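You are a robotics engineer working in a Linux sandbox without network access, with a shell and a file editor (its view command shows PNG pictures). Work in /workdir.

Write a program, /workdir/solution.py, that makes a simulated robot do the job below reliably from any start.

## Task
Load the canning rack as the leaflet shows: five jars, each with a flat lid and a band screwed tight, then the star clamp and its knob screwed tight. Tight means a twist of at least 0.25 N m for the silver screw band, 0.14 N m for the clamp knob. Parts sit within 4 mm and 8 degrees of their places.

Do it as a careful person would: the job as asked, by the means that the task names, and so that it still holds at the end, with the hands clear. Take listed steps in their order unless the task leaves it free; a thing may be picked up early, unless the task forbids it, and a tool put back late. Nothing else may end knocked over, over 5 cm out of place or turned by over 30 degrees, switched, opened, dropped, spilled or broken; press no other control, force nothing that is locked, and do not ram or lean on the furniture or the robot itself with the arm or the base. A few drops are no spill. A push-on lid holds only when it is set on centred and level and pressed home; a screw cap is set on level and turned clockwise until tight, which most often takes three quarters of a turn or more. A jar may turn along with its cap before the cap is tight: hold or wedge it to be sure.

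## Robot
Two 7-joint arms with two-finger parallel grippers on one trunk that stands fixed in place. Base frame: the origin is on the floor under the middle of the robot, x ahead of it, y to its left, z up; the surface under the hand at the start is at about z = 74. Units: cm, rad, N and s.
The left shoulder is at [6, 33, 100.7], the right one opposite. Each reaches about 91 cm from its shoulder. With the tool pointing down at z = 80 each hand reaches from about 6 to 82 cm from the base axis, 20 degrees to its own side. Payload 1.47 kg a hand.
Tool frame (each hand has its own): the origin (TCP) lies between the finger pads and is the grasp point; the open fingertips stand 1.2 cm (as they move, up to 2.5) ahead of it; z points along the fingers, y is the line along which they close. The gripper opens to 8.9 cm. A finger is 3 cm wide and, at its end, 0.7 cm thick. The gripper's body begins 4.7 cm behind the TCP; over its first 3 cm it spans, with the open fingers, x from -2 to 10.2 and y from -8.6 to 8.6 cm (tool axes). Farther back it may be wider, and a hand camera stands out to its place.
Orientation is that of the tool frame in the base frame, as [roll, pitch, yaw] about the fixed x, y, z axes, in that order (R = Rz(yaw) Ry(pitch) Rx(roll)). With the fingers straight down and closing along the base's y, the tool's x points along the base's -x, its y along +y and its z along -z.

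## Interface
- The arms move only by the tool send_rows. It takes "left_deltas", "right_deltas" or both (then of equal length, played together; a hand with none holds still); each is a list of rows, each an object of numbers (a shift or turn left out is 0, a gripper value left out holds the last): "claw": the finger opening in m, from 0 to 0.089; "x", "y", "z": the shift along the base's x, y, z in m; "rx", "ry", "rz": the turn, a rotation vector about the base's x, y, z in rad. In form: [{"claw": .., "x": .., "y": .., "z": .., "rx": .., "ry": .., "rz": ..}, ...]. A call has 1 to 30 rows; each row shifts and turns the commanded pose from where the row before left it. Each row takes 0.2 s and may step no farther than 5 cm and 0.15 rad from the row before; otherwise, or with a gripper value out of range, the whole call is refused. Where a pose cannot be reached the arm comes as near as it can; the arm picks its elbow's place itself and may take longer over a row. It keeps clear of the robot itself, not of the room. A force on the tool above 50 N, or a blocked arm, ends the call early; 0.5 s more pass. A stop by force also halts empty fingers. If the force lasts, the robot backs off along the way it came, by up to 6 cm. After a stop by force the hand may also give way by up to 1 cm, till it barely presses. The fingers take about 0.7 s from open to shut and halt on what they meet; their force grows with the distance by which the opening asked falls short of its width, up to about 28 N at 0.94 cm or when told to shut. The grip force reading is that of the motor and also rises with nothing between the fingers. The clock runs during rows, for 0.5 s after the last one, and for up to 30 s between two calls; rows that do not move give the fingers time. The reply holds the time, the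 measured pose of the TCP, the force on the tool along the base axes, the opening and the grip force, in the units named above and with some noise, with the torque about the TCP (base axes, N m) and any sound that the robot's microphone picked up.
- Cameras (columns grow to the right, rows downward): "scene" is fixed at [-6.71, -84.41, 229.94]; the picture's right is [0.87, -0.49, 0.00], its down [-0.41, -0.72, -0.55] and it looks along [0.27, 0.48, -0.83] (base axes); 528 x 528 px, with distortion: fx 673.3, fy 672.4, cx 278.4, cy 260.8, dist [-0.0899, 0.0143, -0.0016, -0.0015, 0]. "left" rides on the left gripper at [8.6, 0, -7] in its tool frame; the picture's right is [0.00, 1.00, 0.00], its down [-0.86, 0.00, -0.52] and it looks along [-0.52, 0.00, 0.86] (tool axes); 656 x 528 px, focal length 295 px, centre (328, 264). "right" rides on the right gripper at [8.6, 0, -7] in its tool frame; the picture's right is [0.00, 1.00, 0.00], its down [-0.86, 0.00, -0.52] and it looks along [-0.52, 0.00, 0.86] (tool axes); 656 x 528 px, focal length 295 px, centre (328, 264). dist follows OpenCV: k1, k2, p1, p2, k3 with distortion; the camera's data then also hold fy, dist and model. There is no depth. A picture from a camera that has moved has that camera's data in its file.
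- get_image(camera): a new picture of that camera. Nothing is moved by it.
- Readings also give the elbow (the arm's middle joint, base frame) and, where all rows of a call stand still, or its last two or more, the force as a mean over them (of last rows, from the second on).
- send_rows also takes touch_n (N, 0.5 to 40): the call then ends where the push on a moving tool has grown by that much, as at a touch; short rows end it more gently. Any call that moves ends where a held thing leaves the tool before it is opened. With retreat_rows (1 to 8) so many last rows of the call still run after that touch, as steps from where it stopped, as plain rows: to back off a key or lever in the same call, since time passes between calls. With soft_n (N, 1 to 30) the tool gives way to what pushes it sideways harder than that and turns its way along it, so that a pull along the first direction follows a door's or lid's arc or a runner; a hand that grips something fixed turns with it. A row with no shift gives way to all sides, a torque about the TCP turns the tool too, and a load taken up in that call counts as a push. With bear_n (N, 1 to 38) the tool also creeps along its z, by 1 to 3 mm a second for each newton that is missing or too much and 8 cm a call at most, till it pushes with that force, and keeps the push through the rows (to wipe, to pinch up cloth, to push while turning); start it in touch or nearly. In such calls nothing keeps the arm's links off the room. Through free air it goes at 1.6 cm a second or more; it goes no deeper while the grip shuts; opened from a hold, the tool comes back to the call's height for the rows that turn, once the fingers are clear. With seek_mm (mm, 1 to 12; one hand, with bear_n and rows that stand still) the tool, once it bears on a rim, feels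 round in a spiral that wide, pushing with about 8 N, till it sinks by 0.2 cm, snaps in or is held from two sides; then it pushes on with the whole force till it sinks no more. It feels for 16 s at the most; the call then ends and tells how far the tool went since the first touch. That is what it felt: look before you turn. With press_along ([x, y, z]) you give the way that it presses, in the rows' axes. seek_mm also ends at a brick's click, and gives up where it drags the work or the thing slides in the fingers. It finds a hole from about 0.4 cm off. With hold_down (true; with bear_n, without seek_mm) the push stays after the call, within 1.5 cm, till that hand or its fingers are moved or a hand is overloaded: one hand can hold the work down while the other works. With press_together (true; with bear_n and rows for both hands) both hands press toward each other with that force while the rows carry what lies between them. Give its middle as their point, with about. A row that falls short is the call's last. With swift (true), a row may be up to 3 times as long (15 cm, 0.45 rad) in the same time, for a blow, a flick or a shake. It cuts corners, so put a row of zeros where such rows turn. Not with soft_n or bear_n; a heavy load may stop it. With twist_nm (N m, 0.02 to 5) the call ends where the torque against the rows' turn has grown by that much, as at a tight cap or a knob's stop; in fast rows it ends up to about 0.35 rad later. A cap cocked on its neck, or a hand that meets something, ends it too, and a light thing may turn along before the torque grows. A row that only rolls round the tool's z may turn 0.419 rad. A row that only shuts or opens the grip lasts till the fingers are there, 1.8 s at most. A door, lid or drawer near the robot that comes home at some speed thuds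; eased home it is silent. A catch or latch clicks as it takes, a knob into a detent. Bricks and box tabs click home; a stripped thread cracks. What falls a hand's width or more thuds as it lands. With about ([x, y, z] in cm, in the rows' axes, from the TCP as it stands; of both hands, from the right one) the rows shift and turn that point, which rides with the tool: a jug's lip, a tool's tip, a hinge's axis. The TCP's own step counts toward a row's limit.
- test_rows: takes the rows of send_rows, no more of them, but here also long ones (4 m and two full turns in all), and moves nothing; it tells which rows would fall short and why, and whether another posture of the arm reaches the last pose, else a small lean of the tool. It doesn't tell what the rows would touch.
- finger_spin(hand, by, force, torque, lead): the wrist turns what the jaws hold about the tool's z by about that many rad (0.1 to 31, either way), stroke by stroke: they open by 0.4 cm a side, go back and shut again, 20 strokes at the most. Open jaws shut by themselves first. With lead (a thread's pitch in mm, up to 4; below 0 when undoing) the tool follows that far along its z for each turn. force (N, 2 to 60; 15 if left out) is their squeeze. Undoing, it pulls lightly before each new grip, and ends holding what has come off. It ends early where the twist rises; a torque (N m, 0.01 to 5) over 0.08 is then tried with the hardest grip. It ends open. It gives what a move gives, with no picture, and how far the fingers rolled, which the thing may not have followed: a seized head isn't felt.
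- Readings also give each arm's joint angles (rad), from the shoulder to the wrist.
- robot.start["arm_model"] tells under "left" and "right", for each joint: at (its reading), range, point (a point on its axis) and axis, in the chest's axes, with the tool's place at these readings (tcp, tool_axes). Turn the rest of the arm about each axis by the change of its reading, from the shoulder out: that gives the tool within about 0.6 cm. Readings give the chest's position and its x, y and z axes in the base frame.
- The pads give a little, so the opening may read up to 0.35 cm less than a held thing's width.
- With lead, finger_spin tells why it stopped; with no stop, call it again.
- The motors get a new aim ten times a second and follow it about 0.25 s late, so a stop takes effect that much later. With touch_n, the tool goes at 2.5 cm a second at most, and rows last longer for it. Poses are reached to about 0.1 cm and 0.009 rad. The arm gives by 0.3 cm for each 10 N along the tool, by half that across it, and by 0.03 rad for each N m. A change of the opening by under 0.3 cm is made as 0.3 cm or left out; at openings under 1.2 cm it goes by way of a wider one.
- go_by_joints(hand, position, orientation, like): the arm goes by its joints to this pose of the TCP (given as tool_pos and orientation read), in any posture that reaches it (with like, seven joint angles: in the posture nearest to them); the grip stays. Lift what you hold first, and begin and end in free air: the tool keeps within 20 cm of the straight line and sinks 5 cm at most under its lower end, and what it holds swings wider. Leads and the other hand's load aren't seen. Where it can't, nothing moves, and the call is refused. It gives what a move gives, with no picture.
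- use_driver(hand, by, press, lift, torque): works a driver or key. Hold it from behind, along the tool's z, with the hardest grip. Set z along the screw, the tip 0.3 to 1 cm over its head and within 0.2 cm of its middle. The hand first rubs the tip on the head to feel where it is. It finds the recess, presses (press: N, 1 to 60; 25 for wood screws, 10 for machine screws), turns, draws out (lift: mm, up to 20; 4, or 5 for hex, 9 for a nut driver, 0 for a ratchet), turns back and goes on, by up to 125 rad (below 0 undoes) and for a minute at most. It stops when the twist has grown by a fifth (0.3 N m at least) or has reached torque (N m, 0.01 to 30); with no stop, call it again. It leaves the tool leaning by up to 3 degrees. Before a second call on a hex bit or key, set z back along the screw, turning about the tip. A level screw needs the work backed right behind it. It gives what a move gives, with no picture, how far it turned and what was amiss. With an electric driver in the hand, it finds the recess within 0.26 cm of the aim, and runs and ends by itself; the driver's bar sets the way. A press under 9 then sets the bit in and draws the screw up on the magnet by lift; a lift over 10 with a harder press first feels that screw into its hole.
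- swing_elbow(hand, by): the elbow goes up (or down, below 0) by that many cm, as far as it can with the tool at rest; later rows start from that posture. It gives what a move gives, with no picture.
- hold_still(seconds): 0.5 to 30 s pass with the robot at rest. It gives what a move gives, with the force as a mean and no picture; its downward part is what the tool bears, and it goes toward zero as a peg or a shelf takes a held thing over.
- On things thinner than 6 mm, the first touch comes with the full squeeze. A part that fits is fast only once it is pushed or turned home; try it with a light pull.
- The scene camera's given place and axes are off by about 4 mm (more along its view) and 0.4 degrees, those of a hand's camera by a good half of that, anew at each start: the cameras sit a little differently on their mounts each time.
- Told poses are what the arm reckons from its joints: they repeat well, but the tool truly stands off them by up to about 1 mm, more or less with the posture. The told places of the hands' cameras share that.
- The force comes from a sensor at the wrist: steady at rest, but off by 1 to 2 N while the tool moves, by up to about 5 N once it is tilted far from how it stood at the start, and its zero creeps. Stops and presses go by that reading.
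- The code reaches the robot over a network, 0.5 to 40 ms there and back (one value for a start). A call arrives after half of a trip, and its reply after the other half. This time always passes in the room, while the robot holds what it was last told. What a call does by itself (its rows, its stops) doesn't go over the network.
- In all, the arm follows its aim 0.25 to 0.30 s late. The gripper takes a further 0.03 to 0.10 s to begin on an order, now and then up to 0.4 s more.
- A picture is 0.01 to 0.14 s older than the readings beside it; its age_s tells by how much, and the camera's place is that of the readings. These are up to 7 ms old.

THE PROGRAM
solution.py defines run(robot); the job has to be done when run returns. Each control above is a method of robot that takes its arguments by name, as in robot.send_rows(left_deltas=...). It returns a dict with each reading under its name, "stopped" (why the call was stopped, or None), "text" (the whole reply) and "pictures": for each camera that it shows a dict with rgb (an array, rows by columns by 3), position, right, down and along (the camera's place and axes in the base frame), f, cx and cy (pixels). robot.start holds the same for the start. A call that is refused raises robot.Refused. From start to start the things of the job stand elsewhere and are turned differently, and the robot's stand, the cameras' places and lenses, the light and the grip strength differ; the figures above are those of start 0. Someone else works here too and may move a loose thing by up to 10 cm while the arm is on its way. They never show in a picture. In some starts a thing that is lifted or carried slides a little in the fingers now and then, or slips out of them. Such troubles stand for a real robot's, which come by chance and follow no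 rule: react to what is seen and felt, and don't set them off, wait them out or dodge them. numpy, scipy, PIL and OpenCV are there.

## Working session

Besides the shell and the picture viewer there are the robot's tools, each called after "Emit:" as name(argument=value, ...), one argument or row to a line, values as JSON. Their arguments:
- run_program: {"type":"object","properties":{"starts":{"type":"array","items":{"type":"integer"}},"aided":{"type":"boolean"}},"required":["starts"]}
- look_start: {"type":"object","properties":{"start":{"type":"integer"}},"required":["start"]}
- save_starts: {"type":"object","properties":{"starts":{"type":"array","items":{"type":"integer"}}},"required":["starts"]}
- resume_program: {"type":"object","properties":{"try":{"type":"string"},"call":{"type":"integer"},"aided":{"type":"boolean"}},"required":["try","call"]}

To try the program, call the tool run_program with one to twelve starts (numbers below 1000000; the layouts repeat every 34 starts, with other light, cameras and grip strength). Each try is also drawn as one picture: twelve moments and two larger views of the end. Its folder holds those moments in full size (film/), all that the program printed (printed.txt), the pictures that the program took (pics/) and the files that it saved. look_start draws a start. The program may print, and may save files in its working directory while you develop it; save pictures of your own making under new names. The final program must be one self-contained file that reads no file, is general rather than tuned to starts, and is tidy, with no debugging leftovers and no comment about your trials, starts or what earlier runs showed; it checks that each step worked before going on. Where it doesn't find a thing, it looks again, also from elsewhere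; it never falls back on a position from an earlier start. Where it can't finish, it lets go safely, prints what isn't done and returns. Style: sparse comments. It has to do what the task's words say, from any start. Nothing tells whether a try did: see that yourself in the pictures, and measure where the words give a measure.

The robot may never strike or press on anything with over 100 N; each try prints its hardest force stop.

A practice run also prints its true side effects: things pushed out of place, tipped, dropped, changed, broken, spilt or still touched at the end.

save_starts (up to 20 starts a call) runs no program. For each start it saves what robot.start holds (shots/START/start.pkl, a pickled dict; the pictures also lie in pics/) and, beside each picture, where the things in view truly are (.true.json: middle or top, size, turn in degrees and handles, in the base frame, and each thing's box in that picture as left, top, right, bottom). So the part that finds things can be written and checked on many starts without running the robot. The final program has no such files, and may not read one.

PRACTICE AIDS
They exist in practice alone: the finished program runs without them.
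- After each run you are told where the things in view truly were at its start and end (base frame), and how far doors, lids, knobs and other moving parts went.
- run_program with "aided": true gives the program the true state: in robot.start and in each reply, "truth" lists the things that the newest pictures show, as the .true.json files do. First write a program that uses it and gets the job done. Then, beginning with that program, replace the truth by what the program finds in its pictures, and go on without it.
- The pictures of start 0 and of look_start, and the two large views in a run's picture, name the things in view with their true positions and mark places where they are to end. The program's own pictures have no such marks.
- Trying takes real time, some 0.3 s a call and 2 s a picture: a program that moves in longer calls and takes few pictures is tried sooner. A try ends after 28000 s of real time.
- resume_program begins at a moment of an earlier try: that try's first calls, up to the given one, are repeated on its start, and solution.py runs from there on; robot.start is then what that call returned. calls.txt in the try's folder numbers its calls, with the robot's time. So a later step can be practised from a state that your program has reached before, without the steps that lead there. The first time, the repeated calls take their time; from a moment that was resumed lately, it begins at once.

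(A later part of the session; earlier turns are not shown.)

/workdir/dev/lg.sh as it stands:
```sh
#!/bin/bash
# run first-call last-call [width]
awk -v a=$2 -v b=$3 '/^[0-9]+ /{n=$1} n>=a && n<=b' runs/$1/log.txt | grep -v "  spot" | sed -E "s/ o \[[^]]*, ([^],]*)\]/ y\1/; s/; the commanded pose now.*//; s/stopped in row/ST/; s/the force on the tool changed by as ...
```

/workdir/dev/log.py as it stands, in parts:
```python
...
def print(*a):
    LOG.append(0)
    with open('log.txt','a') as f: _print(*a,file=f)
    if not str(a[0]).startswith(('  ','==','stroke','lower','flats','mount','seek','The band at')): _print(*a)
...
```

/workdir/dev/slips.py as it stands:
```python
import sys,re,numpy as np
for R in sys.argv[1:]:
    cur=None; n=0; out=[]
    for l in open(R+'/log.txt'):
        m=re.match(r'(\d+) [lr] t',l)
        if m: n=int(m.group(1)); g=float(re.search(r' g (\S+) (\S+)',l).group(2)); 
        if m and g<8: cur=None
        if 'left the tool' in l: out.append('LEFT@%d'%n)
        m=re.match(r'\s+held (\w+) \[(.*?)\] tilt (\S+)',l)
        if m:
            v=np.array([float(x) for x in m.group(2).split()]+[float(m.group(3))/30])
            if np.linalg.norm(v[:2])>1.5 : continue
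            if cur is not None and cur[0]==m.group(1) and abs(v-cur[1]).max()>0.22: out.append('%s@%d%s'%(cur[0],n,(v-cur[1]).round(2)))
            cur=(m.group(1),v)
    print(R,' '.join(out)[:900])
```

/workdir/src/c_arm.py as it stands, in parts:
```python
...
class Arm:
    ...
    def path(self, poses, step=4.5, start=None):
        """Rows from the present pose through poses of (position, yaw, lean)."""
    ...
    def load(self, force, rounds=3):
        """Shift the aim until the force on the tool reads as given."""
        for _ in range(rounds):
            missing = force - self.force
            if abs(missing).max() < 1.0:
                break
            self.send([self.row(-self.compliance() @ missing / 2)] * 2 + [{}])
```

```bash
cd /workdir && cat src/b_view.py src/b2_find.py
```

```text
def ring(radius, z=0.0, centre=(0, 0, 0), count=72):
    """An outline: rows of point and outward normal."""
    out = heading(np.linspace(0, 2 * np.pi, count, endpoint=False))
    return np.hstack([np.add(centre, z * UP) + radius * out, out])


def edge(start, end, count):
    normal = np.cross(np.subtract(end, start), UP)
    return np.hstack([np.linspace(start, end, count), np.tile(normal / np.linalg.norm(normal), (count, 1))])


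def fivefold(*outlines):
    one = np.vstack(outlines).reshape(-1, 3)
    return np.vstack([(one @ spin(k * FIFTH * UP).T).reshape(-1, 6) for k in range(5)])


class View:
    """A hand camera's picture, with the hand itself masked out."""

    def __init__(self, picture, mount, gap):
        self.picture = picture
        self.rgb = cv2.GaussianBlur(picture["rgb"].astype(np.float32), (0, 0), 0.7) + 6
        self.free = np.ones(self.rgb.shape[:2], np.float32)
        self.layers = {}
        self.remount(np.zeros(6))
        tool = self.axes @ CAMERA_AXES.T
        tip = tip_length(gap)
        for side in (-1, 1):
            finger = [(x, side * (gap / 2 + y), tip - back) for x in (-1.5, 1.5)
                      for y, back in ((-0.2, 0), (0.8, 0), (1.7, 4.3), (1.9, 6.5), (-0.2, 6.5))]
            corners = self.project(self.eye + (finger - CAMERA) @ tool.T)
            cv2.fillConvexPoly(self.free, cv2.convexHull(corners.astype(np.int32)), 0)
        self.free[int(picture["cy"] + 0.68 * picture["f"]):] = 0
        self.remount(mount)

    def remount(self, mount):
        told = np.column_stack([self.picture[k] for k in ("right", "down", "along")])
        self.eye = self.picture["position"] + told @ mount[:3]
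        self.axes = told @ spin(mount[3:])

    def project(self, points):
        local = (points - self.eye) @ self.axes
        depth = np.maximum(local[..., 2:], 1e-3)
        return local[..., :2] / depth * self.picture["f"] + [self.picture["cx"], self.picture["cy"]]

    def layer(self, name):
        """A named edge feature, or a tint: a weighted sum of the colours' logarithms."""
        if name not in self.layers:
            r, _, b = np.moveaxis(self.rgb, 2, 0)
            if name == "shade":
                self.layers[name] = -np.sqrt(b)
            elif name == "blueness":
                self.layers[name] = (b - r) / np.sqrt(b + r)
            elif name == "colour":
                self.layers[name] = np.sqrt(self.rgb)
            else:
                self.layers[name] = np.log(self.rgb) @ np.float32(name)
        return self.layers[name]

    def sample(self, name, points):
        """Values of a layer at a table of points, and which of them are in sight."""
        pixels = self.project(points).astype(np.float32)
        values, seen = (cv2.remap(image, pixels, None, cv2.INTER_LINEAR) for image in (self.layer(name), self.free))
        return values, seen > 0.99


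@dataclass
class Fit:
    pos: np.ndarray
    yaw: float
    support: float
    growth: float
    edges: np.ndarray


def fit(view, layer, outline, pos, yaw=0.0, reach=0.6, swing=0.0):
    """Slide (and turn by up to swing) a level outline onto the picture's edges."""
    pos, pitch = np.array(pos, float), 0.02
    for _ in range(2):
        arms, normals = (outline.reshape(-1, 2, 3) @ spin(yaw * UP).T).swapaxes(0, 1)
        slopes = np.column_stack([normals[:, :2], np.cross(arms, normals)[:, 2]])
        span = int((1.5 * reach + swing * abs(slopes[:, 2]).max() + 0.3) / pitch)
        offsets = np.arange(-span, span + 1) * pitch
        values, seen = view.sample(layer, (pos + arms)[:, None] + offsets[:, None] * normals[:, None])
        pixel = np.linalg.norm(pos - view.eye) / view.picture["f"]
        rise = gaussian_filter1d(values, 0.7 * pixel / pitch, axis=1, order=1) * pixel / pitch
        strength = np.linalg.norm(rise, axis=2) if rise.ndim == 3 else np.maximum(-rise, 0)
        strength *= minimum_filter1d(seen, int(5 * pixel / pitch) + 1, axis=1)

        steps = np.arange(-reach, reach + 1e-6, min(0.07, reach / 3))
        turns = np.linspace(-swing, swing, 2 * int(np.ceil(swing / 0.012)) + 1)
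        tries = np.stack(np.meshgrid(steps, steps, turns), -1).reshape(-1, 3)
        rays = np.arange(len(outline))
        votes = np.sqrt(strength)[rays, np.rint(tries @ slopes.T / pitch).astype(int) + span]
        change = tries[votes.sum(1).argmax()]

        window = int(2.2 * pixel / pitch)
        near = np.rint(slopes @ change / pitch).astype(int)[:, None] + span + np.arange(-window, window + 1)
        near = np.clip(near, 1, 2 * span - 1)
        best = strength[rays[:, None], near].argmax(1)
        before, peak, after = (strength[rays, near[rays, best] + k] for k in (-1, 0, 1))
        found = offsets[near[rays, best]] + pitch * (after - before) / np.maximum(4 * peak - 2 * (before + after), 1e-6)
        good = (best > 0) & (best < 2 * window) & (peak > 0.12) & (peak >= np.maximum(before, after))
        if good.sum() < 12:
            return Fit(pos, yaw, 0.0, 0.0, np.zeros((0, 2)))
        # A common offset of all edges is allowed for, as blur and glare widen things.
        terms = np.column_stack([slopes * [1, 1, swing > 0], np.ones(len(rays))])
        change = np.append(change, 0.0)
        for _ in range(6):
            weights = good * np.minimum(peak, 1) / (1 + ((found - terms @ change) / (0.6 * pixel)) ** 2)
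            change = np.linalg.solve((terms.T * weights) @ terms + np.diag([0.01, 0.01, 0.01, 1]), (terms.T * weights) @ found)
        good &= abs(found - terms @ change) < pixel
        edges = view.project(pos + arms + found[:, None] * normals)[good]
        pos, yaw = pos + [*change[:2], 0], yaw + change[2]
        reach, swing = 0.09, min(swing, 0.012)
    return Fit(pos, yaw, good.mean(), change[3], edges)


def calibrate(views, edges, centre, radius):
    """The camera's offset on its mount, from several views of one level circle."""
    def errors(guess):
        out = [guess[:3] / 0.25, guess[3:6] / 0.005, [guess[8] / 0.05]]
        for view, pixels in zip(views, edges):
            view.remount(guess[:6])
            lens = view.picture
            rays = np.column_stack([(pixels - [lens["cx"], lens["cy"]]) / lens["f"], np.ones(len(pixels))]) @ view.axes.T
            hits = view.eye + rays * (centre[2] - view.eye[2]) / rays[:, 2:]
            out.append((np.linalg.norm(hits[:, :2] - guess[6:8], axis=1) - radius - guess[8]) / 0.1)
        return np.concatenate(out)

    result = least_squares(errors, [0] * 6 + [*centre[:2], 0], x_scale=[1] * 3 + [0.03] * 3 + [1] * 3)
    return result.x[:6], 0.1 * np.sqrt(np.mean(result.fun[7:] ** 2))


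@dataclass(eq=False)
class Kind:
    """A part's shape, look and grip; heights count from its underside."""
    name: str
    radius: float
    height: float
    tint: tuple
    patch: tuple  # height, inner and outer radius of the tinted patch, radius clear of it
    layer: str
    outline: np.ndarray
    rests: tuple  # heights at which it may be found
    seat: float = TABLE  # height at which it meets the rack
    width: float = 0.0
    tips: float = 0.0  # height of the fingertips in the grip
    max_lean: float = 0.45
    pitch: float = 0.0
    turns: float = 0.0  # angle from the thread's start to its stop


@dataclass(eq=False)
class Part:
    kind: Kind
    pos: np.ndarray
    yaw: float = 0.0


ARM_SIDES = edge((2.2, -0.69, 0.3), (6.4, -0.69, 0.3), 10), edge((6.4, 0.69, 0.3), (2.2, 0.69, 0.3), 10)
HOLE = ring(3.06, 2.65)
RACK = Kind("rack", 11.0, 3.1, (-1, 0, 1), (3.1, 0, 10.5, 12.0), "colour", ring(11.0, 3.1, count=150), (TABLE,))
JAR = Kind("jar", 2.9, 7.2, (1, -1, 0), (6.3, 0, 1.8, 3.2), "shade", ring(2.33, 6.45), (TABLE,), 74.7, 5.8, 3.6)
LID = Kind("lid", 2.4, 0.5, (0, 1, -1), (0.5, 0, 2.1, 2.7), "colour", ring(2.41, 0.45), (75.8, TABLE), 81.6, 4.8, -0.1, 0.3)
BAND = Kind("band", 2.8, 1.5, (0, 0, 1), (1.5, 2.05, 2.6, 3.1), "shade", ring(1.99, 1.5), (TABLE,),
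            81.1, 5.5, 0.3, 0.2, 0.38, 6.4)
STAR = Kind("star", 7.0, 1.6, (-1, 0, 1), (1.0, 0.8, 1.8, 7.5), "blueness", fivefold(*ARM_SIDES), (76.2, TABLE), 82.25, 3.3, 0.55)
KNOB = Kind("knob", 1.7, 2.6, (-1, 0, 0.4), (1.8, 0, 1.3, 2.2), "blueness", ring(1.65, 1.8), (TABLE,),
            85.05, 3.36, 0.4, 0.45, 0.2, 38.0)
CELL = 0.25


def floor_grid(centre, half):
    steps = np.arange(-half, half + CELL, CELL)
    return centre + np.stack(np.meshgrid(steps, steps, [0], indexing="ij"), -1)[:, :, 0]


def steepness(view, points):
    away = view.eye - points
    return away[..., 2] / np.linalg.norm(away, axis=-1)


def ring_mean(image, seen, inner, outer):
    count = int(outer / CELL)
    radii = np.hypot(*np.mgrid[-count:count + 1, -count:count + 1]) * CELL
    kernel = ((radii >= inner) & (radii <= outer)).astype(np.float32)
    total, share = (cv2.filter2D(np.float32(a), -1, kernel / kernel.sum(), borderType=cv2.BORDER_CONSTANT)
                    for a in (image * seen, seen))
    return np.where(share > 0.5, total / np.maximum(share, 0.1), np.nan)


def contrast_plan(views, kind, grid):
    """How strongly the kind's tinted patch stands out at each place of the grid."""
    _, inner, outer, beyond = kind.patch
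    total, weight = 0.0, 1e-3
    for view in views:
        image, seen = view.sample(kind.tint, grid)
        around = ring_mean(image, seen, beyond, beyond + 0.7)
        if kind is BAND:
            around = np.maximum(around, ring_mean(image, seen, 0, 1.5))
        contrast = ring_mean(image, seen, inner, outer) - around
        trust = np.isfinite(contrast) * np.maximum(steepness(view, grid) - 0.4, 0) ** 2
        total, weight = total + trust * np.fmax(contrast, 0) ** 2, weight + trust
    return np.sqrt(total / weight)


def star_yaw(view, pos):
    angles = np.linspace(0, 2 * np.pi, 180, endpoint=False)
    values, seen = view.sample(STAR.tint, pos + np.arange(3, 6, 0.5)[:, None, None] * heading(angles))
    return np.angle(np.sum(seen * (values > 0.5) * np.exp(5j * angles))) / 5


def measure(view, part, reach=0.6):
    """Fit the part's outline near its place."""
    kind = part.kind
    found = fit(view, kind.layer, kind.outline, part.pos, part.yaw, reach, 0.06 * (kind is STAR))
    print("  measure", kind.name, found.pos.round(2), (found.pos - part.pos)[:2].round(2), "yaw %.3f sup %.2f scale %.3f" % (found.yaw, found.support, found.growth))  # dev
    return found


def search(views, kind, centre, half, count, taken=()):
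    """Up to count parts of a kind at the centre's height: tinted patches with the right outline."""
    grid = floor_grid(centre + kind.patch[0] * UP, half + kind.patch[3])
    score = contrast_plan(views, kind, grid)

    def clear(pos, radius):
        score[np.linalg.norm(grid[..., :2] - pos[:2], axis=2) < radius] = 0

    for part in taken:
        clear(part.pos, part.kind.radius + 0.5)
    found = []
    for _ in range(20 + 4 * count):
        if score.max() < 0.25 or len(found) == count:
            break
        part = Part(kind, at(grid[np.unravel_index(score.argmax(), score.shape)], centre[2]))
        top = score.max()  # dev
        clear(part.pos, 1.5 if kind.radius < 5 else 5)
        rim = part.pos + kind.outline[None, :, :3]
        for view in sorted(views, key=lambda v: -v.sample("shade", rim)[1].mean() * steepness(v, part.pos))[:3]:
            part.yaw = star_yaw(view, part.pos) if kind is STAR else 0.0
            shape = fit(view, kind.layer, kind.outline, part.pos, part.yaw, 0.9, 0.06 * (kind is STAR))
            STAT.append((kind.name, part.pos[:2].round(1), round(top, 2), round(shape.support, 2), round(shape.growth, 2)))  # dev
            if shape.support > (0.45 if kind is RACK else 0.8):
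                found.append(Part(kind, shape.pos, shape.yaw))
                clear(shape.pos, 1.8 * kind.radius)
                break
    return found


STAT = []  # dev
def find_leaflet(views, rack):
    """Points along the foot of the leaflet, the large pale patch behind the rack."""
    grid = floor_grid(at(rack.pos, TABLE), 50)
    distance = np.linalg.norm(grid - rack.pos, axis=2)
    total, weight = 0.0, 1e-3
    for view in views:
        image, seen = view.sample(RACK.tint, grid)
        trust = seen * np.maximum(steepness(view, grid) - 0.5, 0) ** 2
        total, weight = total + trust * image, weight + trust
    plan = total / weight
    pale = plan > np.median(plan[distance < 10]) - 0.35
    pale &= (weight > 0.01) & (distance > 12.5) & (grid[..., 0] > rack.pos[0] + 5)
    count, labels, stats, _ = cv2.connectedComponentsWithStats(cv2.morphologyEx(np.uint8(pale), cv2.MORPH_OPEN, np.ones((5, 5))))
    paper = np.isin(labels, [k for k in range(1, count) if stats[k, cv2.CC_STAT_AREA] * CELL ** 2 > 100])
    return np.array([grid[paper[:, k].argmax(), k] for k in range(0, len(grid), 4) if paper[:, k].any()]).reshape(-1, 3)
```

```bash
cd /workdir && python - <<'E'
import pickle,glob,numpy as np
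np.set_printoptions(precision=3,suppress=True,linewidth=200)
f=sorted(glob.glob('shots/*/start.pkl'))[0]
d=pickle.load(open(f,'rb'))
for s in ('left','right'):
    print(s)
    for k,v in d['arm_model'][s].items(): print(' ',k,np.array(v).tolist() if not isinstance(v,str) else v)
print(d['arm_model'].keys())
import sys; sys.path.insert(0,'dev')
for R in ('70','69'):
  print(R)
  for f in sorted(glob.glob('runs/024_start%s/v*.pkl'%R)):
    d=pickle.load(open(f,'rb'))
    if d['cam']=='left' and d['tag'].split()[0] in('inspect','aim','survey','rack'):
        L=d['last']; print(f[-8:-4],d['tag'],L['left_tool_pos'],np.round(L['left_orientation'][1:],2),L['left_joint angles'],L['left_elbow'])
E
```

```text
left
  at [0.67492, -0.30159, -0.26302, 2.19353, -0.08151, 1.24145, -2.69234]
  range [[-3.05433, 3.05433], [-2.02458, 2.05949], [-3.05433, 3.05433], [-0.05236, 3.15905], [-3.05433, 3.05433], [-1.65806, 3.10669], [-3.05433, 3.05433]]
  point [[6.0, 33.0, 0.0], [6.0, 33.0, 0.0], [-0.79, 38.44, 27.98], [3.84, 36.48, 29.48], [35.54, 21.87, 25.69], [35.54, 21.87, 25.69], [42.38, 18.57, 15.99]]
  axis [[0.0, 0.0, -1.0], [0.6249, 0.7807, 0.0], [0.2319, -0.1856, -0.9549], [0.4096, 0.909, -0.0772], [-0.8519, 0.4114, 0.324], [0.4348, 0.9005, -0.0001], [0.0006, -0.0002, 1.0]]
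  slides [False, False, False, False, False, False, False]
  tcp [42.37, 18.57, 1.01]
  tool_axes [[-1.0, 0.0006, 0.0006], [0.0006, 1.0, 0.0002], [-0.0006, 0.0002, -1.0]]
right
  at [1.3994, -0.60127, -0.77597, 2.02092, -0.40753, 1.57795, -2.42426]
  range [[-3.05433, 3.05433], [-2.02458, 2.05949], [-3.05433, 3.05433], [-0.05236, 3.15905], [-3.05433, 3.05433], [-1.65806, 3.10669], [-3.05433, 3.05433]]
  point [[6.0, -33.0, 0.0], [6.0, -33.0, 0.0], [3.17, -49.33, 24.16], [7.32, -46.91, 26.28], [35.13, -26.74, 33.56], [35.13, -26.74, 33.56], [40.85, -21.77, 23.84]]
  axis [[0.0, 0.0, 1.0], [-0.9853, 0.1706, 0.0], [-0.0965, -0.5573, 0.8247], [-0.6047, 0.6909, 0.3962], [0.7538, 0.6571, 0.0048], [-0.6571, 0.7538, -0.0002], [-0.0017, -0.0017, -1.0]]
  slides [False, False, False, False, False, False, False]
  tcp [40.82, -21.79, 8.86]
  tool_axes [[-1.0, 0.0004, 0.0017], [0.0004, 1.0, -0.0017], [-0.0017, -0.0017, -1.0]]
dict_keys(['left', 'right'])
70
0007 survey [36.97, 52.04, 104.02] [-0.29  0.  ] [0.155, -0.759, -0.616, 2.433, -0.347, 1.1, -0.26] [-10.41, 38.58, 124.89]
0009 survey [63.08, 51.99, 103.99] [-0.43  0.  ] [0.496, 0.206, -0.934, 1.808, 0.44, 0.852, -0.627] [16.01, 32.41, 128.7]
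0011 survey [62.95, 15.99, 104.02] [-0.43  0.  ] [1.002, 0.126, -0.707, 1.864, -0.068, 0.773, 0.358] [12.99, 28.4, 129.31]
0013 survey [36.97, 14.06, 103.98] [-0.3 -0. ] [1.08, -0.635, -0.335, 2.429, -0.456, 1.138, 0.941] [1.21, 45.61, 127.2]
0021 survey [49.02, 66.0, 103.93] [-0.36  0.  ] [1.103, -0.969, -1.316, 1.857, -0.887, 1.255, -0.094] [0.0, 56.19, 118.4]
0023 survey [67.97, 35.92, 104.06] [-0.46  0.  ] [1.913, -0.691, -1.62, 1.749, -0.923, 0.991, 0.504] [17.3, 49.0, 123.1]
0025 survey [48.04, 33.09, 103.97] [-0.35 -0.  ] [1.208, -0.873, -0.895, 2.327, -0.857, 1.192, 0.651] [2.61, 53.51, 122.1]
0059 rack [55.94, 27.36, 93.95] [ 0.   -0.12] [2.042, -0.546, -1.724, 1.923, -0.586, 1.197, 0.417] [17.8, 44.81, 125.3]
0062 inspect jar [34.03, 30.89, 90.04] [-0.   -0.07] [1.031, -0.929, -0.89, 2.721, -0.721, 1.22, 0.613] [-1.52, 53.52, 120.93]
0070 aim jar [55.78, 27.28, 93.95] [ 0.   -0.12] [2.039, -0.504, -1.744, 1.937, -0.539, 1.169, 0.384] [17.4, 43.99, 125.9]
0080 inspect jar [34.65, 40.42, 89.96] [-0.    0.26] [0.763, -0.89, -0.939, 2.679, -0.738, 1.204, 0.621] [-6.11, 50.4, 121.5]
0088 aim jar [55.85, 27.25, 94.01] [-0.   -0.11] [2.051, -0.468, -1.77, 1.941, -0.501, 1.15, 0.368] [17.11, 43.21, 126.39]
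0098 inspect jar [42.64, 49.99, 89.92] [0.   0.55] [1.634, 0.258, -2.098, 2.382, 0.281, 0.911, -0.106] [10.2, 27.8, 129.71]
0106 aim jar [55.89, 27.29, 93.95] [-0.   -0.11] [2.129, -0.349, -1.901, 1.951, -0.37, 1.1, 0.271] [16.4, 40.19, 127.71]
0116 inspect jar [43.86, 59.0, 89.93] [-0.   0.6] [1.588, -0.079, -2.176, 2.192, -0.086, 0.902, 0.063] [10.41, 38.2, 129.69]
0124 aim jar [55.81, 27.23, 94.05] [ 0.   -0.11] [2.196, -0.295, -1.983, 1.953, -0.312, 1.089, 0.234] [16.1, 38.7, 128.1]
0134 inspect jar [53.04, 62.96, 89.91] [0.   0.57] [1.843, -0.51, -2.272, 1.759, -0.436, 1.082, 0.286] [14.5, 48.49, 124.61]
0142 aim jar [55.82, 27.24, 94.02] [-0.   -0.11] [2.136, -0.339, -1.908, 1.953, -0.36, 1.1, 0.265] [16.28, 40.01, 127.79]
0152 inspect lid [65.17, 4.73, 89.94] [ 0.   -1.19] [3.049, -0.942, -2.169, 1.166, -0.747, 1.386, -0.403] [31.69, 31.01, 115.5]
0165 inspect lid [65.37, 4.48, 90.01] [ 0.  -1.2] [2.948, -1.288, -1.581, 1.114, -1.316, 1.684, -0.265] [34.6, 33.3, 108.81]
0177 inspect lid [65.39, 4.46, 90.0] [ 0.  -1.2] [2.951, -1.326, -1.524, 1.11, -1.375, 1.721, -0.258] [34.81, 33.2, 108.01]
0189 inspect lid [65.43, 4.41, 90.03] [-0.  -1.2] [2.948, -1.3, -1.562, 1.117, -1.339, 1.691, -0.258] [34.7, 33.29, 108.6]
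0199 inspect lid [65.36, 4.48, 90.04] [ 0.   -1.19] [2.953, -1.326, -1.524, 1.103, -1.368, 1.723, -0.257] [34.81, 33.21, 108.01]
0212 inspect lid [65.36, 4.49, 89.98] [-0.  -1.2] [2.948, -1.318, -1.536, 1.11, -1.358, 1.71, -0.26] [34.8, 33.32, 108.21]
69
0007 survey [37.02, 51.95, 104.04] [-0.3 -0. ] [-0.15, -0.656, -0.393, 2.449, -0.119, 1.045, -0.457] [-8.21, 32.9, 126.91]
0009 survey [63.01, 51.93, 103.92] [-0.43  0.  ] [0.045, 0.136, -0.435, 1.826, 0.298, 0.81, -0.539] [14.8, 34.81, 129.11]
0011 survey [63.0, 16.08, 104.04] [-0.43  0.  ] [0.419, 0.098, -0.096, 1.861, -0.178, 0.784, 0.428] [13.59, 30.21, 129.3]
0013 survey [37.01, 13.98, 103.96] [-0.3  0. ] [0.592, -0.59, 0.049, 2.443, -0.171, 1.056, 0.702] [-4.09, 39.5, 128.01]
0045 rack [47.08, 10.96, 94.03] [ 0.   -0.49] [1.4, 0.03, -0.915, 2.098, 0.028, 1.026, -0.021] [10.8, 29.7, 129.89]
0048 inspect jar [62.07, 15.49, 89.95] [-0.    0.02] [0.99, 0.632, -0.883, 1.611, 0.517, 1.152, 0.009] [20.43, 18.49, 122.39]
0056 aim jar [47.18, 11.1, 93.99] [ 0.   -0.49] [1.461, 0.035, -0.979, 2.098, 0.031, 1.026, -0.026] [10.81, 29.59, 129.9]
0066 inspect jar [39.7, 31.32, 90.02] [ 0.   -0.05] [0.986, -0.574, -0.894, 2.58, -0.525, 1.014, 0.426] [2.1, 46.21, 127.1]
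0074 aim jar [47.17, 11.05, 94.0] [-0.   -0.49] [1.412, 0.026, -0.929, 2.105, 0.026, 1.018, -0.023] [10.8, 29.79, 129.9]
0084 inspect jar [31.87, 31.87, 89.99] [-0.   -0.05] [0.749, -0.874, -0.681, 2.805, -0.559, 1.147, 0.473] [-6.3, 48.92, 122.61]
0092 aim jar [47.2, 10.96, 93.97] [-0.   -0.49] [1.37, 0.03, -0.885, 2.1, 0.024, 1.021, -0.021] [10.78, 29.71, 129.9]
0102 inspect jar [34.69, 41.37, 89.87] [-0.    0.28] [0.654, -0.801, -0.887, 2.683, -0.661, 1.133, 0.546] [-6.39, 47.59, 123.49]
0110 aim jar [47.24, 11.02, 94.0] [-0.   -0.49] [1.499, 0.031, -1.016, 2.103, 0.03, 1.018, -0.019] [10.7, 29.61, 129.9]
0120 inspect jar [38.63, 51.41, 90.04] [-0.    0.51] [0.705, -0.576, -1.143, 2.454, -0.613, 1.04, 0.482] [-1.71, 45.79, 126.49]
0128 aim jar [47.27, 11.12, 94.07] [-0.01 -0.5 ] [1.555, 0.03, -1.075, 2.105, 0.033, 1.018, -0.037] [10.7, 29.7, 129.9]
0158 inspect lid [52.39, -8.82, 89.98] [-0.   -0.73] [1.103, 0.642, -0.51, 1.421, 0.323, 1.161, -0.18] [17.79, 15.2, 121.41]
0166 aim lid [47.08, 11.07, 93.96] [-0.   -0.49] [1.187, 0.019, -0.698, 2.105, 0.012, 1.019, -0.005] [10.89, 30.0, 129.91]
0232 inspect band [35.7, -3.03, 89.94] [ 0.   -0.88] [1.318, 0.079, -0.443, 2.161, 0.047, 0.911, -0.035] [10.01, 26.7, 129.5]
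0240 aim band [47.08, 11.1, 94.02] [ 0.   -0.48] [1.07, 0.017, -0.583, 2.103, 0.012, 1.023, -0.005] [10.9, 30.09, 129.91]
0285 inspect band [41.19, -12.65, 89.96] [-0.   -0.92] [1.161, 0.428, -0.291, 1.691, 0.138, 1.04, -0.093] [13.99, 18.33, 125.28]
0293 aim band [47.18, 11.1, 93.94] [ 0.   -0.49] [0.967, 0.023, -0.482, 2.098, 0.014, 1.026, -0.017] [11.0, 30.01, 129.9]
0400 inspect band [31.43, -20.91, 89.9] [ 0.   -1.13] [1.649, 0.579, -0.668, 1.574, 0.389, 1.124, -0.239] [7.72, 13.3, 123.01]
0408 aim band [47.09, 11.15, 93.97] [ 0.   -0.49] [1.58, 0.038, -1.101, 2.101, 0.04, 1.026, -0.03] [10.6, 29.49, 129.9]
0511 inspect star [58.82, 38.76, 89.9] [0.   0.11] [1.927, -0.874, -1.702, 1.833, -0.906, 1.306, 0.586] [18.9, 52.71, 119.01]
0519 aim star [47.13, 11.11, 94.08] [-0.   -0.49] [2.231, -0.789, -1.443, 2.046, -0.81, 1.323, 0.597] [22.61, 45.91, 121.8]
0532 inspect knob [63.9, 11.49, 90.02] [-0.  -0.9] [2.705, -1.025, -1.827, 1.405, -0.981, 1.438, -0.038] [31.49, 39.29, 114.79]
0540 aim knob [47.24, 11.1, 93.91] [ 0.   -0.49] [2.236, -0.763, -1.461, 2.042, -0.794, 1.309, 0.583] [22.3, 45.39, 122.3]
```

```bash
cd /workdir && for r in 70 75 78 79 81; do echo == $r; grep -n "at its end" runs/024_start$r/log.txt | head -2 | cut -c1-420; done; cat dev/reach.py
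```

```text
== 70
249:153 l t251 n7  p [66.2, 2.36, 89.93] o [3.138, 0.0, -1.192] F [0.2, 0.3, 0.2] Tz 0.0 g 6.24 0.0 j7 -0.293 left hand out of reach, approached as far as the arm can: row 3 (row 3: joint 1 at its end (1 is at the shoulder); short by 2.7 cm and 0.0 rad)
250:154 l t251 n4  p [66.37, 1.89, 87.99] o [-3.136, -0.002, -1.194] F [-0.2, -0.4, -0.2] Tz 0.0 g 6.24 0.2 j7 -0.283 left hand out of reach, approached as far as the arm can: row 1 (row 1: joint 1 at its end (1 is at the shoulder); short by 1.5 cm and 0.0 rad)
== 75
268:158 l t251 n7  p [60.63, -11.42, 90.13] o [3.138, -0.3, -0.681] F [0.5, -0.5, -0.1] Tz -0.01 g 6.23 0.0 j7 0.571 left hand out of reach, approached as far as the arm can: row 2 (row 2: joint 1 at its end (1 is at the shoulder); short by 3.3 cm and 0.0 rad)
269:159 l t252 n4  p [60.65, -11.39, 89.97] o [3.14, -0.3, -0.681] F [0.4, -0.2, 0.3] Tz 0.0 g 6.23 0.1 j7 0.572 left hand out of reach, approached as far as the arm can: row 1 (row 1: joint 1 at its end (1 is at the shoulder); short by 4.0 cm and 0.0 rad)
== 78
442:265 l t400 n13  p [50.63, -12.37, 90.17] o [3.136, -0.345, -0.084] F [-0.6, -0.2, 0.8] Tz 0.01 g 6.17 0.1 j7 1.464 left hand out of reach, approached as far as the arm can: row 9 (row 9: joint 1 at its end (1 is at the shoulder); short by 1.1 cm and 0.017 rad)
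443:266 l t401 n4  p [50.64, -12.34, 90.17] o [3.138, -0.345, -0.084] F [-0.7, -0.3, 0.8] Tz 0.02 g 6.17 0.1 j7 1.464 left hand out of reach, approached as far as the arm can: row 1 (row 1: joint 1 at its end (1 is at the shoulder); short by 3.1 cm and 0.052 rad)
== 79
259:156 l t238 n7  p [60.77, -2.95, 89.99] o [3.136, -0.004, -0.578] F [0.3, 0.7, -0.4] Tz -0.01 g 6.15 0.1 j7 0.496 left hand out of reach, approached as far as the arm can: row 3 (row 3: joint 1 at its end (1 is at the shoulder); short by 2.0 cm and 0.0 rad)
260:157 l t239 n4  p [61.11, -3.02, 88.37] o [3.138, -0.004, -0.578] F [0.4, 0.2, -0.3] Tz -0.01 g 6.21 0.0 j7 0.494 left hand out of reach, approached as far as the arm can: row 1 (row 1: joint 1 at its end (1 is at the shoulder); short by 1.8 cm and 0.0 rad)
== 81
245:151 l t248 n2  p [55.42, -6.6, 89.91] o [3.136, -0.003, -0.679] F [-0.5, -0.4, 0.4] Tz -0.01 g 6.21 0.0 j7 0.536 left hand out of reach, approached as far as the arm can: row 1 (row 1: joint 1 at its end (1 is at the shoulder); short by 0.5 cm and 0.017 rad)
249:153 l t249 n7  p [55.41, -6.6, 89.98] o [-3.14, -0.009, -0.681] F [-0.4, -0.4, 0.1] Tz -0.01 g 6.21 0.0 j7 0.546 left hand out of reach, approached as far as the arm can: row 2 (row 2: joint 1 at its end (1 is at the shoulder); short by 2.7 cm and 0.0 rad)
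import sys; sys.path.insert(0,'dev')
from layouts import *
for s in range(34):
    T=truth(s); d=pickle.load(open(f'shots/{s}/start.pkl','rb'))
    def dist(n,sy): return [np.hypot(t['centre'][0]-6,t['centre'][1]-sy) for t in T if n in t['name']]
    rk=[t for t in T if 'rack' in t['name']][0]
    f=lambda l:'%.0f-%.0f'%(min(l),max(l))
    print(s,'rack',rk['centre'][:2],'L %.0f R %.0f'%(dist('rack',33)[0],dist('rack',-33)[0]),'jarL',f(dist('jar',33)),'starL %.0f'%dist('star',33)[0],'lidR',f(dist('lid',-33)),'bandR',f(dist('band',-33)), 'bandbest %.0f'%max(np.minimum(dist('band',33),dist('band',-33))), d['chest position'][2], d['arm_model']['left']['point'][0])
```

```bash
cd /workdir && for r in 73 78 82; do echo == $r; n=$(grep "left the tool" runs/024_start$r/log.txt | head -1 | cut -d' ' -f1); dev/lg.sh 024_start$r $((n-4)) $((n+3)) 260; done; python dev/slips.py runs/024_start*
```

```text
== 73
50 l t88 n10 {'touch_n': 4.0} p [35.76,24.91,79.7] y-0.949 F [0.0,-0.1,-0.1] Tz 0.01 g 7.21 0.1 
51 l t89 n1 p [35.75,24.92,79.69] y-0.949 F [0.0,-0.1,0.2] Tz 0.0 g 5.71 27.5 
 held jar [ 0.04 -0.03 2.09] tilt 0 yaw -81.0 [35.8,24.9,77.6]
52 PIC left gripped jar
 inhand jar [-0.49 -0.05] sup 0.40 g 0.04 offset [ 0.01 -0.05 5.69] twist 0.949
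53 l t90 n4 p [35.77,24.94,81.66] y-0.949 F [0.0,-0.1,-2.3] Tz 0.0 g 5.71 27.9 
 held jar [ 0.04 -0. 2.06] tilt 0 yaw -81.0 [35.8,24.9,79.6]
54 l t92 n10 p [37.46,23.25,93.34] y-0.892 F [0.0,0.2,-0.2] Tz 0.0 g 0.0 16.2 ST 4 (left hand): the held thing left the tool; the commanded pose is now the measured one
Trouble: the left arm did not arrive (ST 4 (left hand): the held thing left the tool; the commanded pose is now the measured one)
55 l t92 n1 p [37.45,23.22,93.34] y-0.893 F [0.1,0.0,0.0] Tz 0.0 g 0.0 21.2 
56 l t94 n1 p [37.45,23.22,93.34] y-0.893 F [0.2,-0.2,-0.2] Tz 0.0 g 3.99 0.1 
57 l t94 n2 p [37.45,23.22,93.34] y-0.893 F [0.1,-0.2,0.0] Tz 0.0 g 3.99 0.0 
== 78
184 PIC right gripped lid
 inhand lid [ 0.13 -0.09] sup 0.31 g 0.01 offset [-0.23 0.01 2.19] twist -0.143
185 r t285 n4 p [67.44,-17.6,79.99] y0.145 F [0.7,-0.2,0.0] Tz 0.0 g 4.77 28.2 
 held lid [-0.23 0. 1.98] tilt 1 yaw -90.0 [67.4,-17.6,78.0]
186 r t288 n12 p [52.53,7.56,93.97] y0.708 F [0.6,-0.1,0.2] Tz 0.02 g 4.77 27.7 
 held lid [-0.28 0.01 2.15] tilt 1 yaw -58.0 [52.5,7.5,91.8]
187 PIC right aim lid
 measure rack [55.49 10. 74. ] [-0.04 -0.04] yaw 0.003 sup 0.61 scale 0.021
 inhand lid [0.16 0. ] sup 0.51 g -0.01 offset [-0.23 0.01 2.19] twist -0.143
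188 r t290 n7 p [57.77,17.14,87.42] y0.77 F [0.7,-0.2,0.1] Tz 0.0 g 0.0 21.7 ST 6 (right hand): the held thing left the tool; the commanded pose is now the measured one
Trouble: the right arm did not arrive (ST 6 (right hand): the held thing left the tool; the commanded pose is now the measured one)
189 l t291 n1 p [34.98,52.04,102.99] y0.581 F [0.1,0.3,0.1] Tz 0.01 g 5.77 0.1 
190 l t292 n2 p [34.98,52.04,102.99] y0.581 F [0.0,0.2,0.1] Tz 0.0 g 5.77 0.1 
191 r t293 n1 p [57.78,17.16,87.43] y0.77 F [0.7,0.1,0.1] Tz 0.01 g 0.0 20.9 
== 82
165 l t259 n4 {'touch_n': 4.0} p [62.93,-16.91,78.08] y-0.726 F [0.0,-0.5,0.1] Tz 0.0 g 6.26 0.0 
166 l t261 n1 p [62.91,-16.94,78.13] y-0.719 F [0.0,-0.4,0.2] Tz -0.01 g 4.79 27.8 
 held lid [-0.49 0.06 2.07] tilt 1 yaw -66.0 [62.9,-17.0,76.0]
167 PIC left gripped lid
 inhand lid [0.02 0.01] sup 0.46 g 0.03 offset [-0.52 -0.01 2.27] twist 0.719
168 l t262 n4 p [62.86,-16.88,80.11] y-0.719 F [-0.1,-0.6,0.3] Tz -0.02 g 4.79 28.0 
 held lid [-0.47 -0.01 2.06] tilt 1 yaw -66.0 [62.9,-16.9,78.0]
169 l t265 n12 p [55.33,13.17,94.0] y-0.384 F [-0.2,-0.4,0.4] Tz -0.02 g 0.0 18.4 ST 12 (left hand): the held thing left the tool; the commanded pose is now the measured one
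Trouble: the left arm did not arrive (ST 12 (left hand): the held thing left the tool; the commanded pose is now the measured one)
170 l t266 n1 p [55.33,13.17,94.0] y-0.384 F [-0.1,-0.4,0.3] Tz -0.02 g 0.0 22.8 
171 l t267 n1 p [55.33,13.16,94.01] y-0.384 F [-0.1,-0.5,0.3] Tz -0.01 g 4.01 0.0 
172 l t268 n2 p [55.33,13.16,94.0] y-0.384 F [-0.1,-0.5,0.3] Tz -0.02 g 4.01 0.1 
runs/024_start69 lid@298[ 0.09 -0.01 -1.88  0.  ] lid@303[-0.08 -0.03 -0.25  0.  ] clamp@543[-0.08 -0.1  -2.04  0.  ] clamp@545[-0.72 -0.2  -0.07  0.  ] clamp@557[-0.73 -0.22 -0.09  0.  ] clamp@564[-0.72 -0.25 -0.06  0.  ] clamp@572[-0.7  -0.22 -0.06  0.  ] clamp@579[-0.71 -0.2  -0.07  0.  ] clamp@587[-0.72 -0.24 -0.09  0.  ] clamp@594[-0.71 -0.22 -0.06  0.  ] clamp@602[-0.7  -0.24 -0.07  0.  ] clamp@609[-0.72 -0.24 -0.05  0.  ] clamp@616[-0.71 -0.25 -0.1   0.  ] clamp@624[-0.08 -0.5  -0.02  0.  ]
runs/024_start70 
runs/024_start72 lid@417[ 0.01  0.01 -1.73  0.  ] lid@486[ 0.06 -0.07 -0.23  0.  ] lid@542[-0.13  0.08 -0.22  0.  ] clamp@608[-0.01 -0.01 -1.41  0.  ] clamp@609[-0.1   0.06 -0.25  0.  ] clamp@610[-0.38 -0.91  0.    0.  ] clamp@611[ 0.02 -0.01  0.59  0.  ] clamp@617[-0.36 -0.82 -0.04  0.  ] clamp@625[-0.36 -0.83 -0.07  0.  ] clamp@633[-0.37 -0.83 -0.08  0.  ] clamp@641[-0.36 -0.87 -0.05  0.  ] clamp@649[-0.38 -0.86 -0.07  0.  ] clamp@657[-0.32 -0.85 -0.07  0.  ] clamp@665[-0.38 -0.82 -0.07  0.  ] clamp@673[-0.37 -0.85 -0.06  0.  ] clamp@680[-0.37 -0.84 -0.08  0.  ] clamp@688[-0.36 -0.85 -0.09  0.  ] clamp@695[ 0.38 -0.48 -0.03  0.  ]
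runs/024_start73 LEFT@54 LEFT@54 jar@151[0.   0.04 0.53 0.  ]
runs/024_start74 jar@126[-0.06  0.    0.72 -0.03]
runs/024_start75 
runs/024_start76 lid@485[ 0.06 -0.03 -1.75  0.  ] lid@490[-0.1  -0.11 -0.25  0.  ] clamp@623[-0.04 -0.05 -1.49  0.  ] clamp@624[ 0.    0.1  -0.37  0.  ] clamp@625[ 0.36 -0.75 -0.09  0.  ] clamp@637[ 0.37 -0.8  -0.06  0.  ] clamp@645[ 0.38 -0.76 -0.07  0.  ] clamp@653[ 0.35 -0.77 -0.06  0.  ] clamp@661[ 0.36 -0.77 -0.04  0.  ] clamp@670[ 0.33 -0.77 -0.08  0.  ] clamp@678[ 0.35 -0.8  -0.07  0.  ] clamp@686[ 0.35 -0.79 -0.06  0.  ] clamp@694[ 0.36 -0.81 -0.06  0.  ] clamp@702[ 0.33 -0.76 -0.08  0.  ] clamp@710[ 0.54 -0.07 -0.03  0.  ]
runs/024_start78 jar@131[-0.04 -0.09  0.49  0.  ] lid@168[ 0.07 -0.01  0.43  0.  ] LEFT@188 LEFT@188
runs/024_start79 jar@108[-0.02 -0.01  0.34  0.  ]
runs/024_start80 lid@328[ 0.03  0.02 -0.23  0.  ] lid@494[ 0.04 -0.06 -1.88  0.  ] lid@507[-0.08 -0.2  -0.27  0.  ] clamp@569[ 0.04 -0.01 -1.57  0.  ] clamp@571[-0.28 -0.81 -0.12  0.  ] clamp@574[ 0.01 -0.04  0.74  0.  ] clamp@583[-0.25 -0.7   0.11  0.  ] clamp@591[-0.25 -0.64  0.07  0.  ]
runs/024_start81 
runs/024_start82 LEFT@169 LEFT@169
```

```bash
cd /workdir && ls runs/024_start73 | head -20; ls runs/024_start73/film; dev/lg.sh 024_start78 189 215 170; cat runs/024_start73/printed.txt | head -30 | cut -c1-200
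```

```text
calls.txt
film
film.png
log.txt
pics
printed.txt
solution.py
v0006.pkl
v0008.pkl
v0010.pkl
v0012.pkl
v0015.pkl
v0017.pkl
v0019.pkl
v0021.pkl
v0023.pkl
v0025.pkl
v0027.pkl
v0029.pkl
v0032.pkl
00_0s.png
01_25s.png
02_58s.png
03_85s.png
04_109s.png
05_145s.png
06_196s.png
07_251s.png
08_319s.png
09_397s.png
10_490s.png
11_590s.png
189 l t291 n1 p [34.98,52.04,102.99] y0.581 F [0.1,0.3,0.1] Tz 0.01 g 5.77 0.1 
190 l t292 n2 p [34.98,52.04,102.99] y0.581 F [0.0,0.2,0.1] Tz 0.0 g 5.77 0.1 
191 r t293 n1 p [57.78,17.16,87.43] y0.77 F [0.7,0.1,0.1] Tz 0.01 g 0.0 20.9 
192 r t294 n1 p [57.78,17.16,87.42] y0.77 F [0.7,0.1,0.1] Tz 0.01 g 4.0 0.0 
193 r t295 n3 p [57.79,17.11,90.07] y0.77 F [0.6,0.1,0.2] Tz 0.01 g 4.0 0.0 
== load_lid 1
194 r t300 n20 p [34.95,-50.0,102.96] y-0.527 F [0.4,0.1,0.0] Tz -0.01 g 4.0 0.1 
195 l t302 n9 p [37.04,51.97,103.99] y0.0 F [-0.4,-0.1,0.7] Tz 0.01 g 5.77 0.0 
196 PIC left survey
197 l t306 n9 p [62.9,52.09,103.98] y0.004 F [-0.8,-0.4,1.1] Tz 0.02 g 5.77 0.1 
198 PIC left survey
199 l t309 n12 p [63.04,16.05,104.02] y-0.006 F [-0.6,-0.2,1.3] Tz 0.02 g 5.77 0.0 
200 PIC left survey
201 l t312 n9 p [37.07,13.93,104.02] y0.0 F [-0.5,-0.1,0.9] Tz 0.01 g 5.77 0.1 
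202 PIC left survey
203 l t315 n12 p [34.97,51.97,102.99] y0.578 F [-0.1,0.0,0.0] Tz -0.01 g 5.77 0.0 
204 r t318 n9 p [37.03,-26.02,103.96] y-0.007 F [0.6,-0.2,-0.2] Tz 0.01 g 4.0 0.2 
205 PIC right survey
206 r t320 n9 p [63.07,-26.06,103.95] y0.001 F [1.1,0.0,0.0] Tz -0.01 g 4.0 0.1 
207 PIC right survey
 loose [('star',65.4,33.5,76.2),('band',40.3,-7.4,74.0),('band',49.3,-11.3,74.0),('band',39.9,-19.4,74.0),('band',53.2,-40.7,74.0),('band',43.7,-29.5,74.0),('lid',59.4,-2
208 l t323 n1 p [34.96,51.99,102.98] y0.578 F [-0.3,0.2,0.1] Tz 0.01 g 6.17 0.0 
209 r t326 n12 p [34.91,-49.93,103.01] y-0.531 F [0.3,-0.4,0.1] Tz 0.0 g 4.0 0.1 
210 l t331 n20 p [75.43,31.26,90.07] y-1.501 F [-0.2,0.3,0.1] Tz 0.01 g 6.17 0.0 
211 PIC left inspect lid
 measure lid [76.06 25.5 75.8 ] [ 0.3 -0.02] yaw 0.000 sup 0.62 scale -0.053
 measure lid [76.11 25.83 74. ] [0.37 0.11] yaw 0.000 sup 1.00 scale 0.041
212 l t333 n7 p [76.1,25.88,78.05] y-1.51 F [0.0,0.3,0.1] Tz 0.0 g 6.17 0.1 
213 PIC left hover lid
 measure lid [76.1 25.85 74. ] [-0. 0.03] yaw 0.000 sup 0.72 scale 0.056
214 l t334 n4 {'touch_n': 4.0} p [76.11,25.84,77.62] y-1.51 F [0.0,0.0,0.0] Tz 0.01 g 6.17 0.0 ST 3 (left hand): touch
Trouble: the fingers met something above the lid
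215 l t335 n1 p [76.12,25.87,77.63] y-1.51 F [0.0,0.1,-0.1] Tz 0.01 g 6.17 0.1 
Trouble: the left arm did not arrive (stopped in row 4 (left hand): the held thing left the tool; the commanded pose is now the measured one)
Not in sight: jar
Trouble: the jar is no longer under the hand
Trouble: the jar has been moved
Not in sight: jar
Trouble: no jar is in sight
Not in sight: jar
Trouble: no jar is in sight
Not in sight: jar
Trouble: no jar is in sight
Not in sight: jar
Trouble: no jar is in sight
Not in sight: jar
Trouble: no jar is in sight
Not in sight: jar
Trouble: no jar is in sight
Not done: the jar at station 4
Not done: the lid at station 1
Not done: the lid at station 2
Not done: the lid at station 5
Not done: the lid at station 3
Not done: the lid at station 4
Not done: the band at station 1
Not done: the band at station 2
Not done: the band at station 5
Not done: the band at station 3
Not done: the band at station 4
Not done: the star at station 6
Not done: the knob at station 6
```

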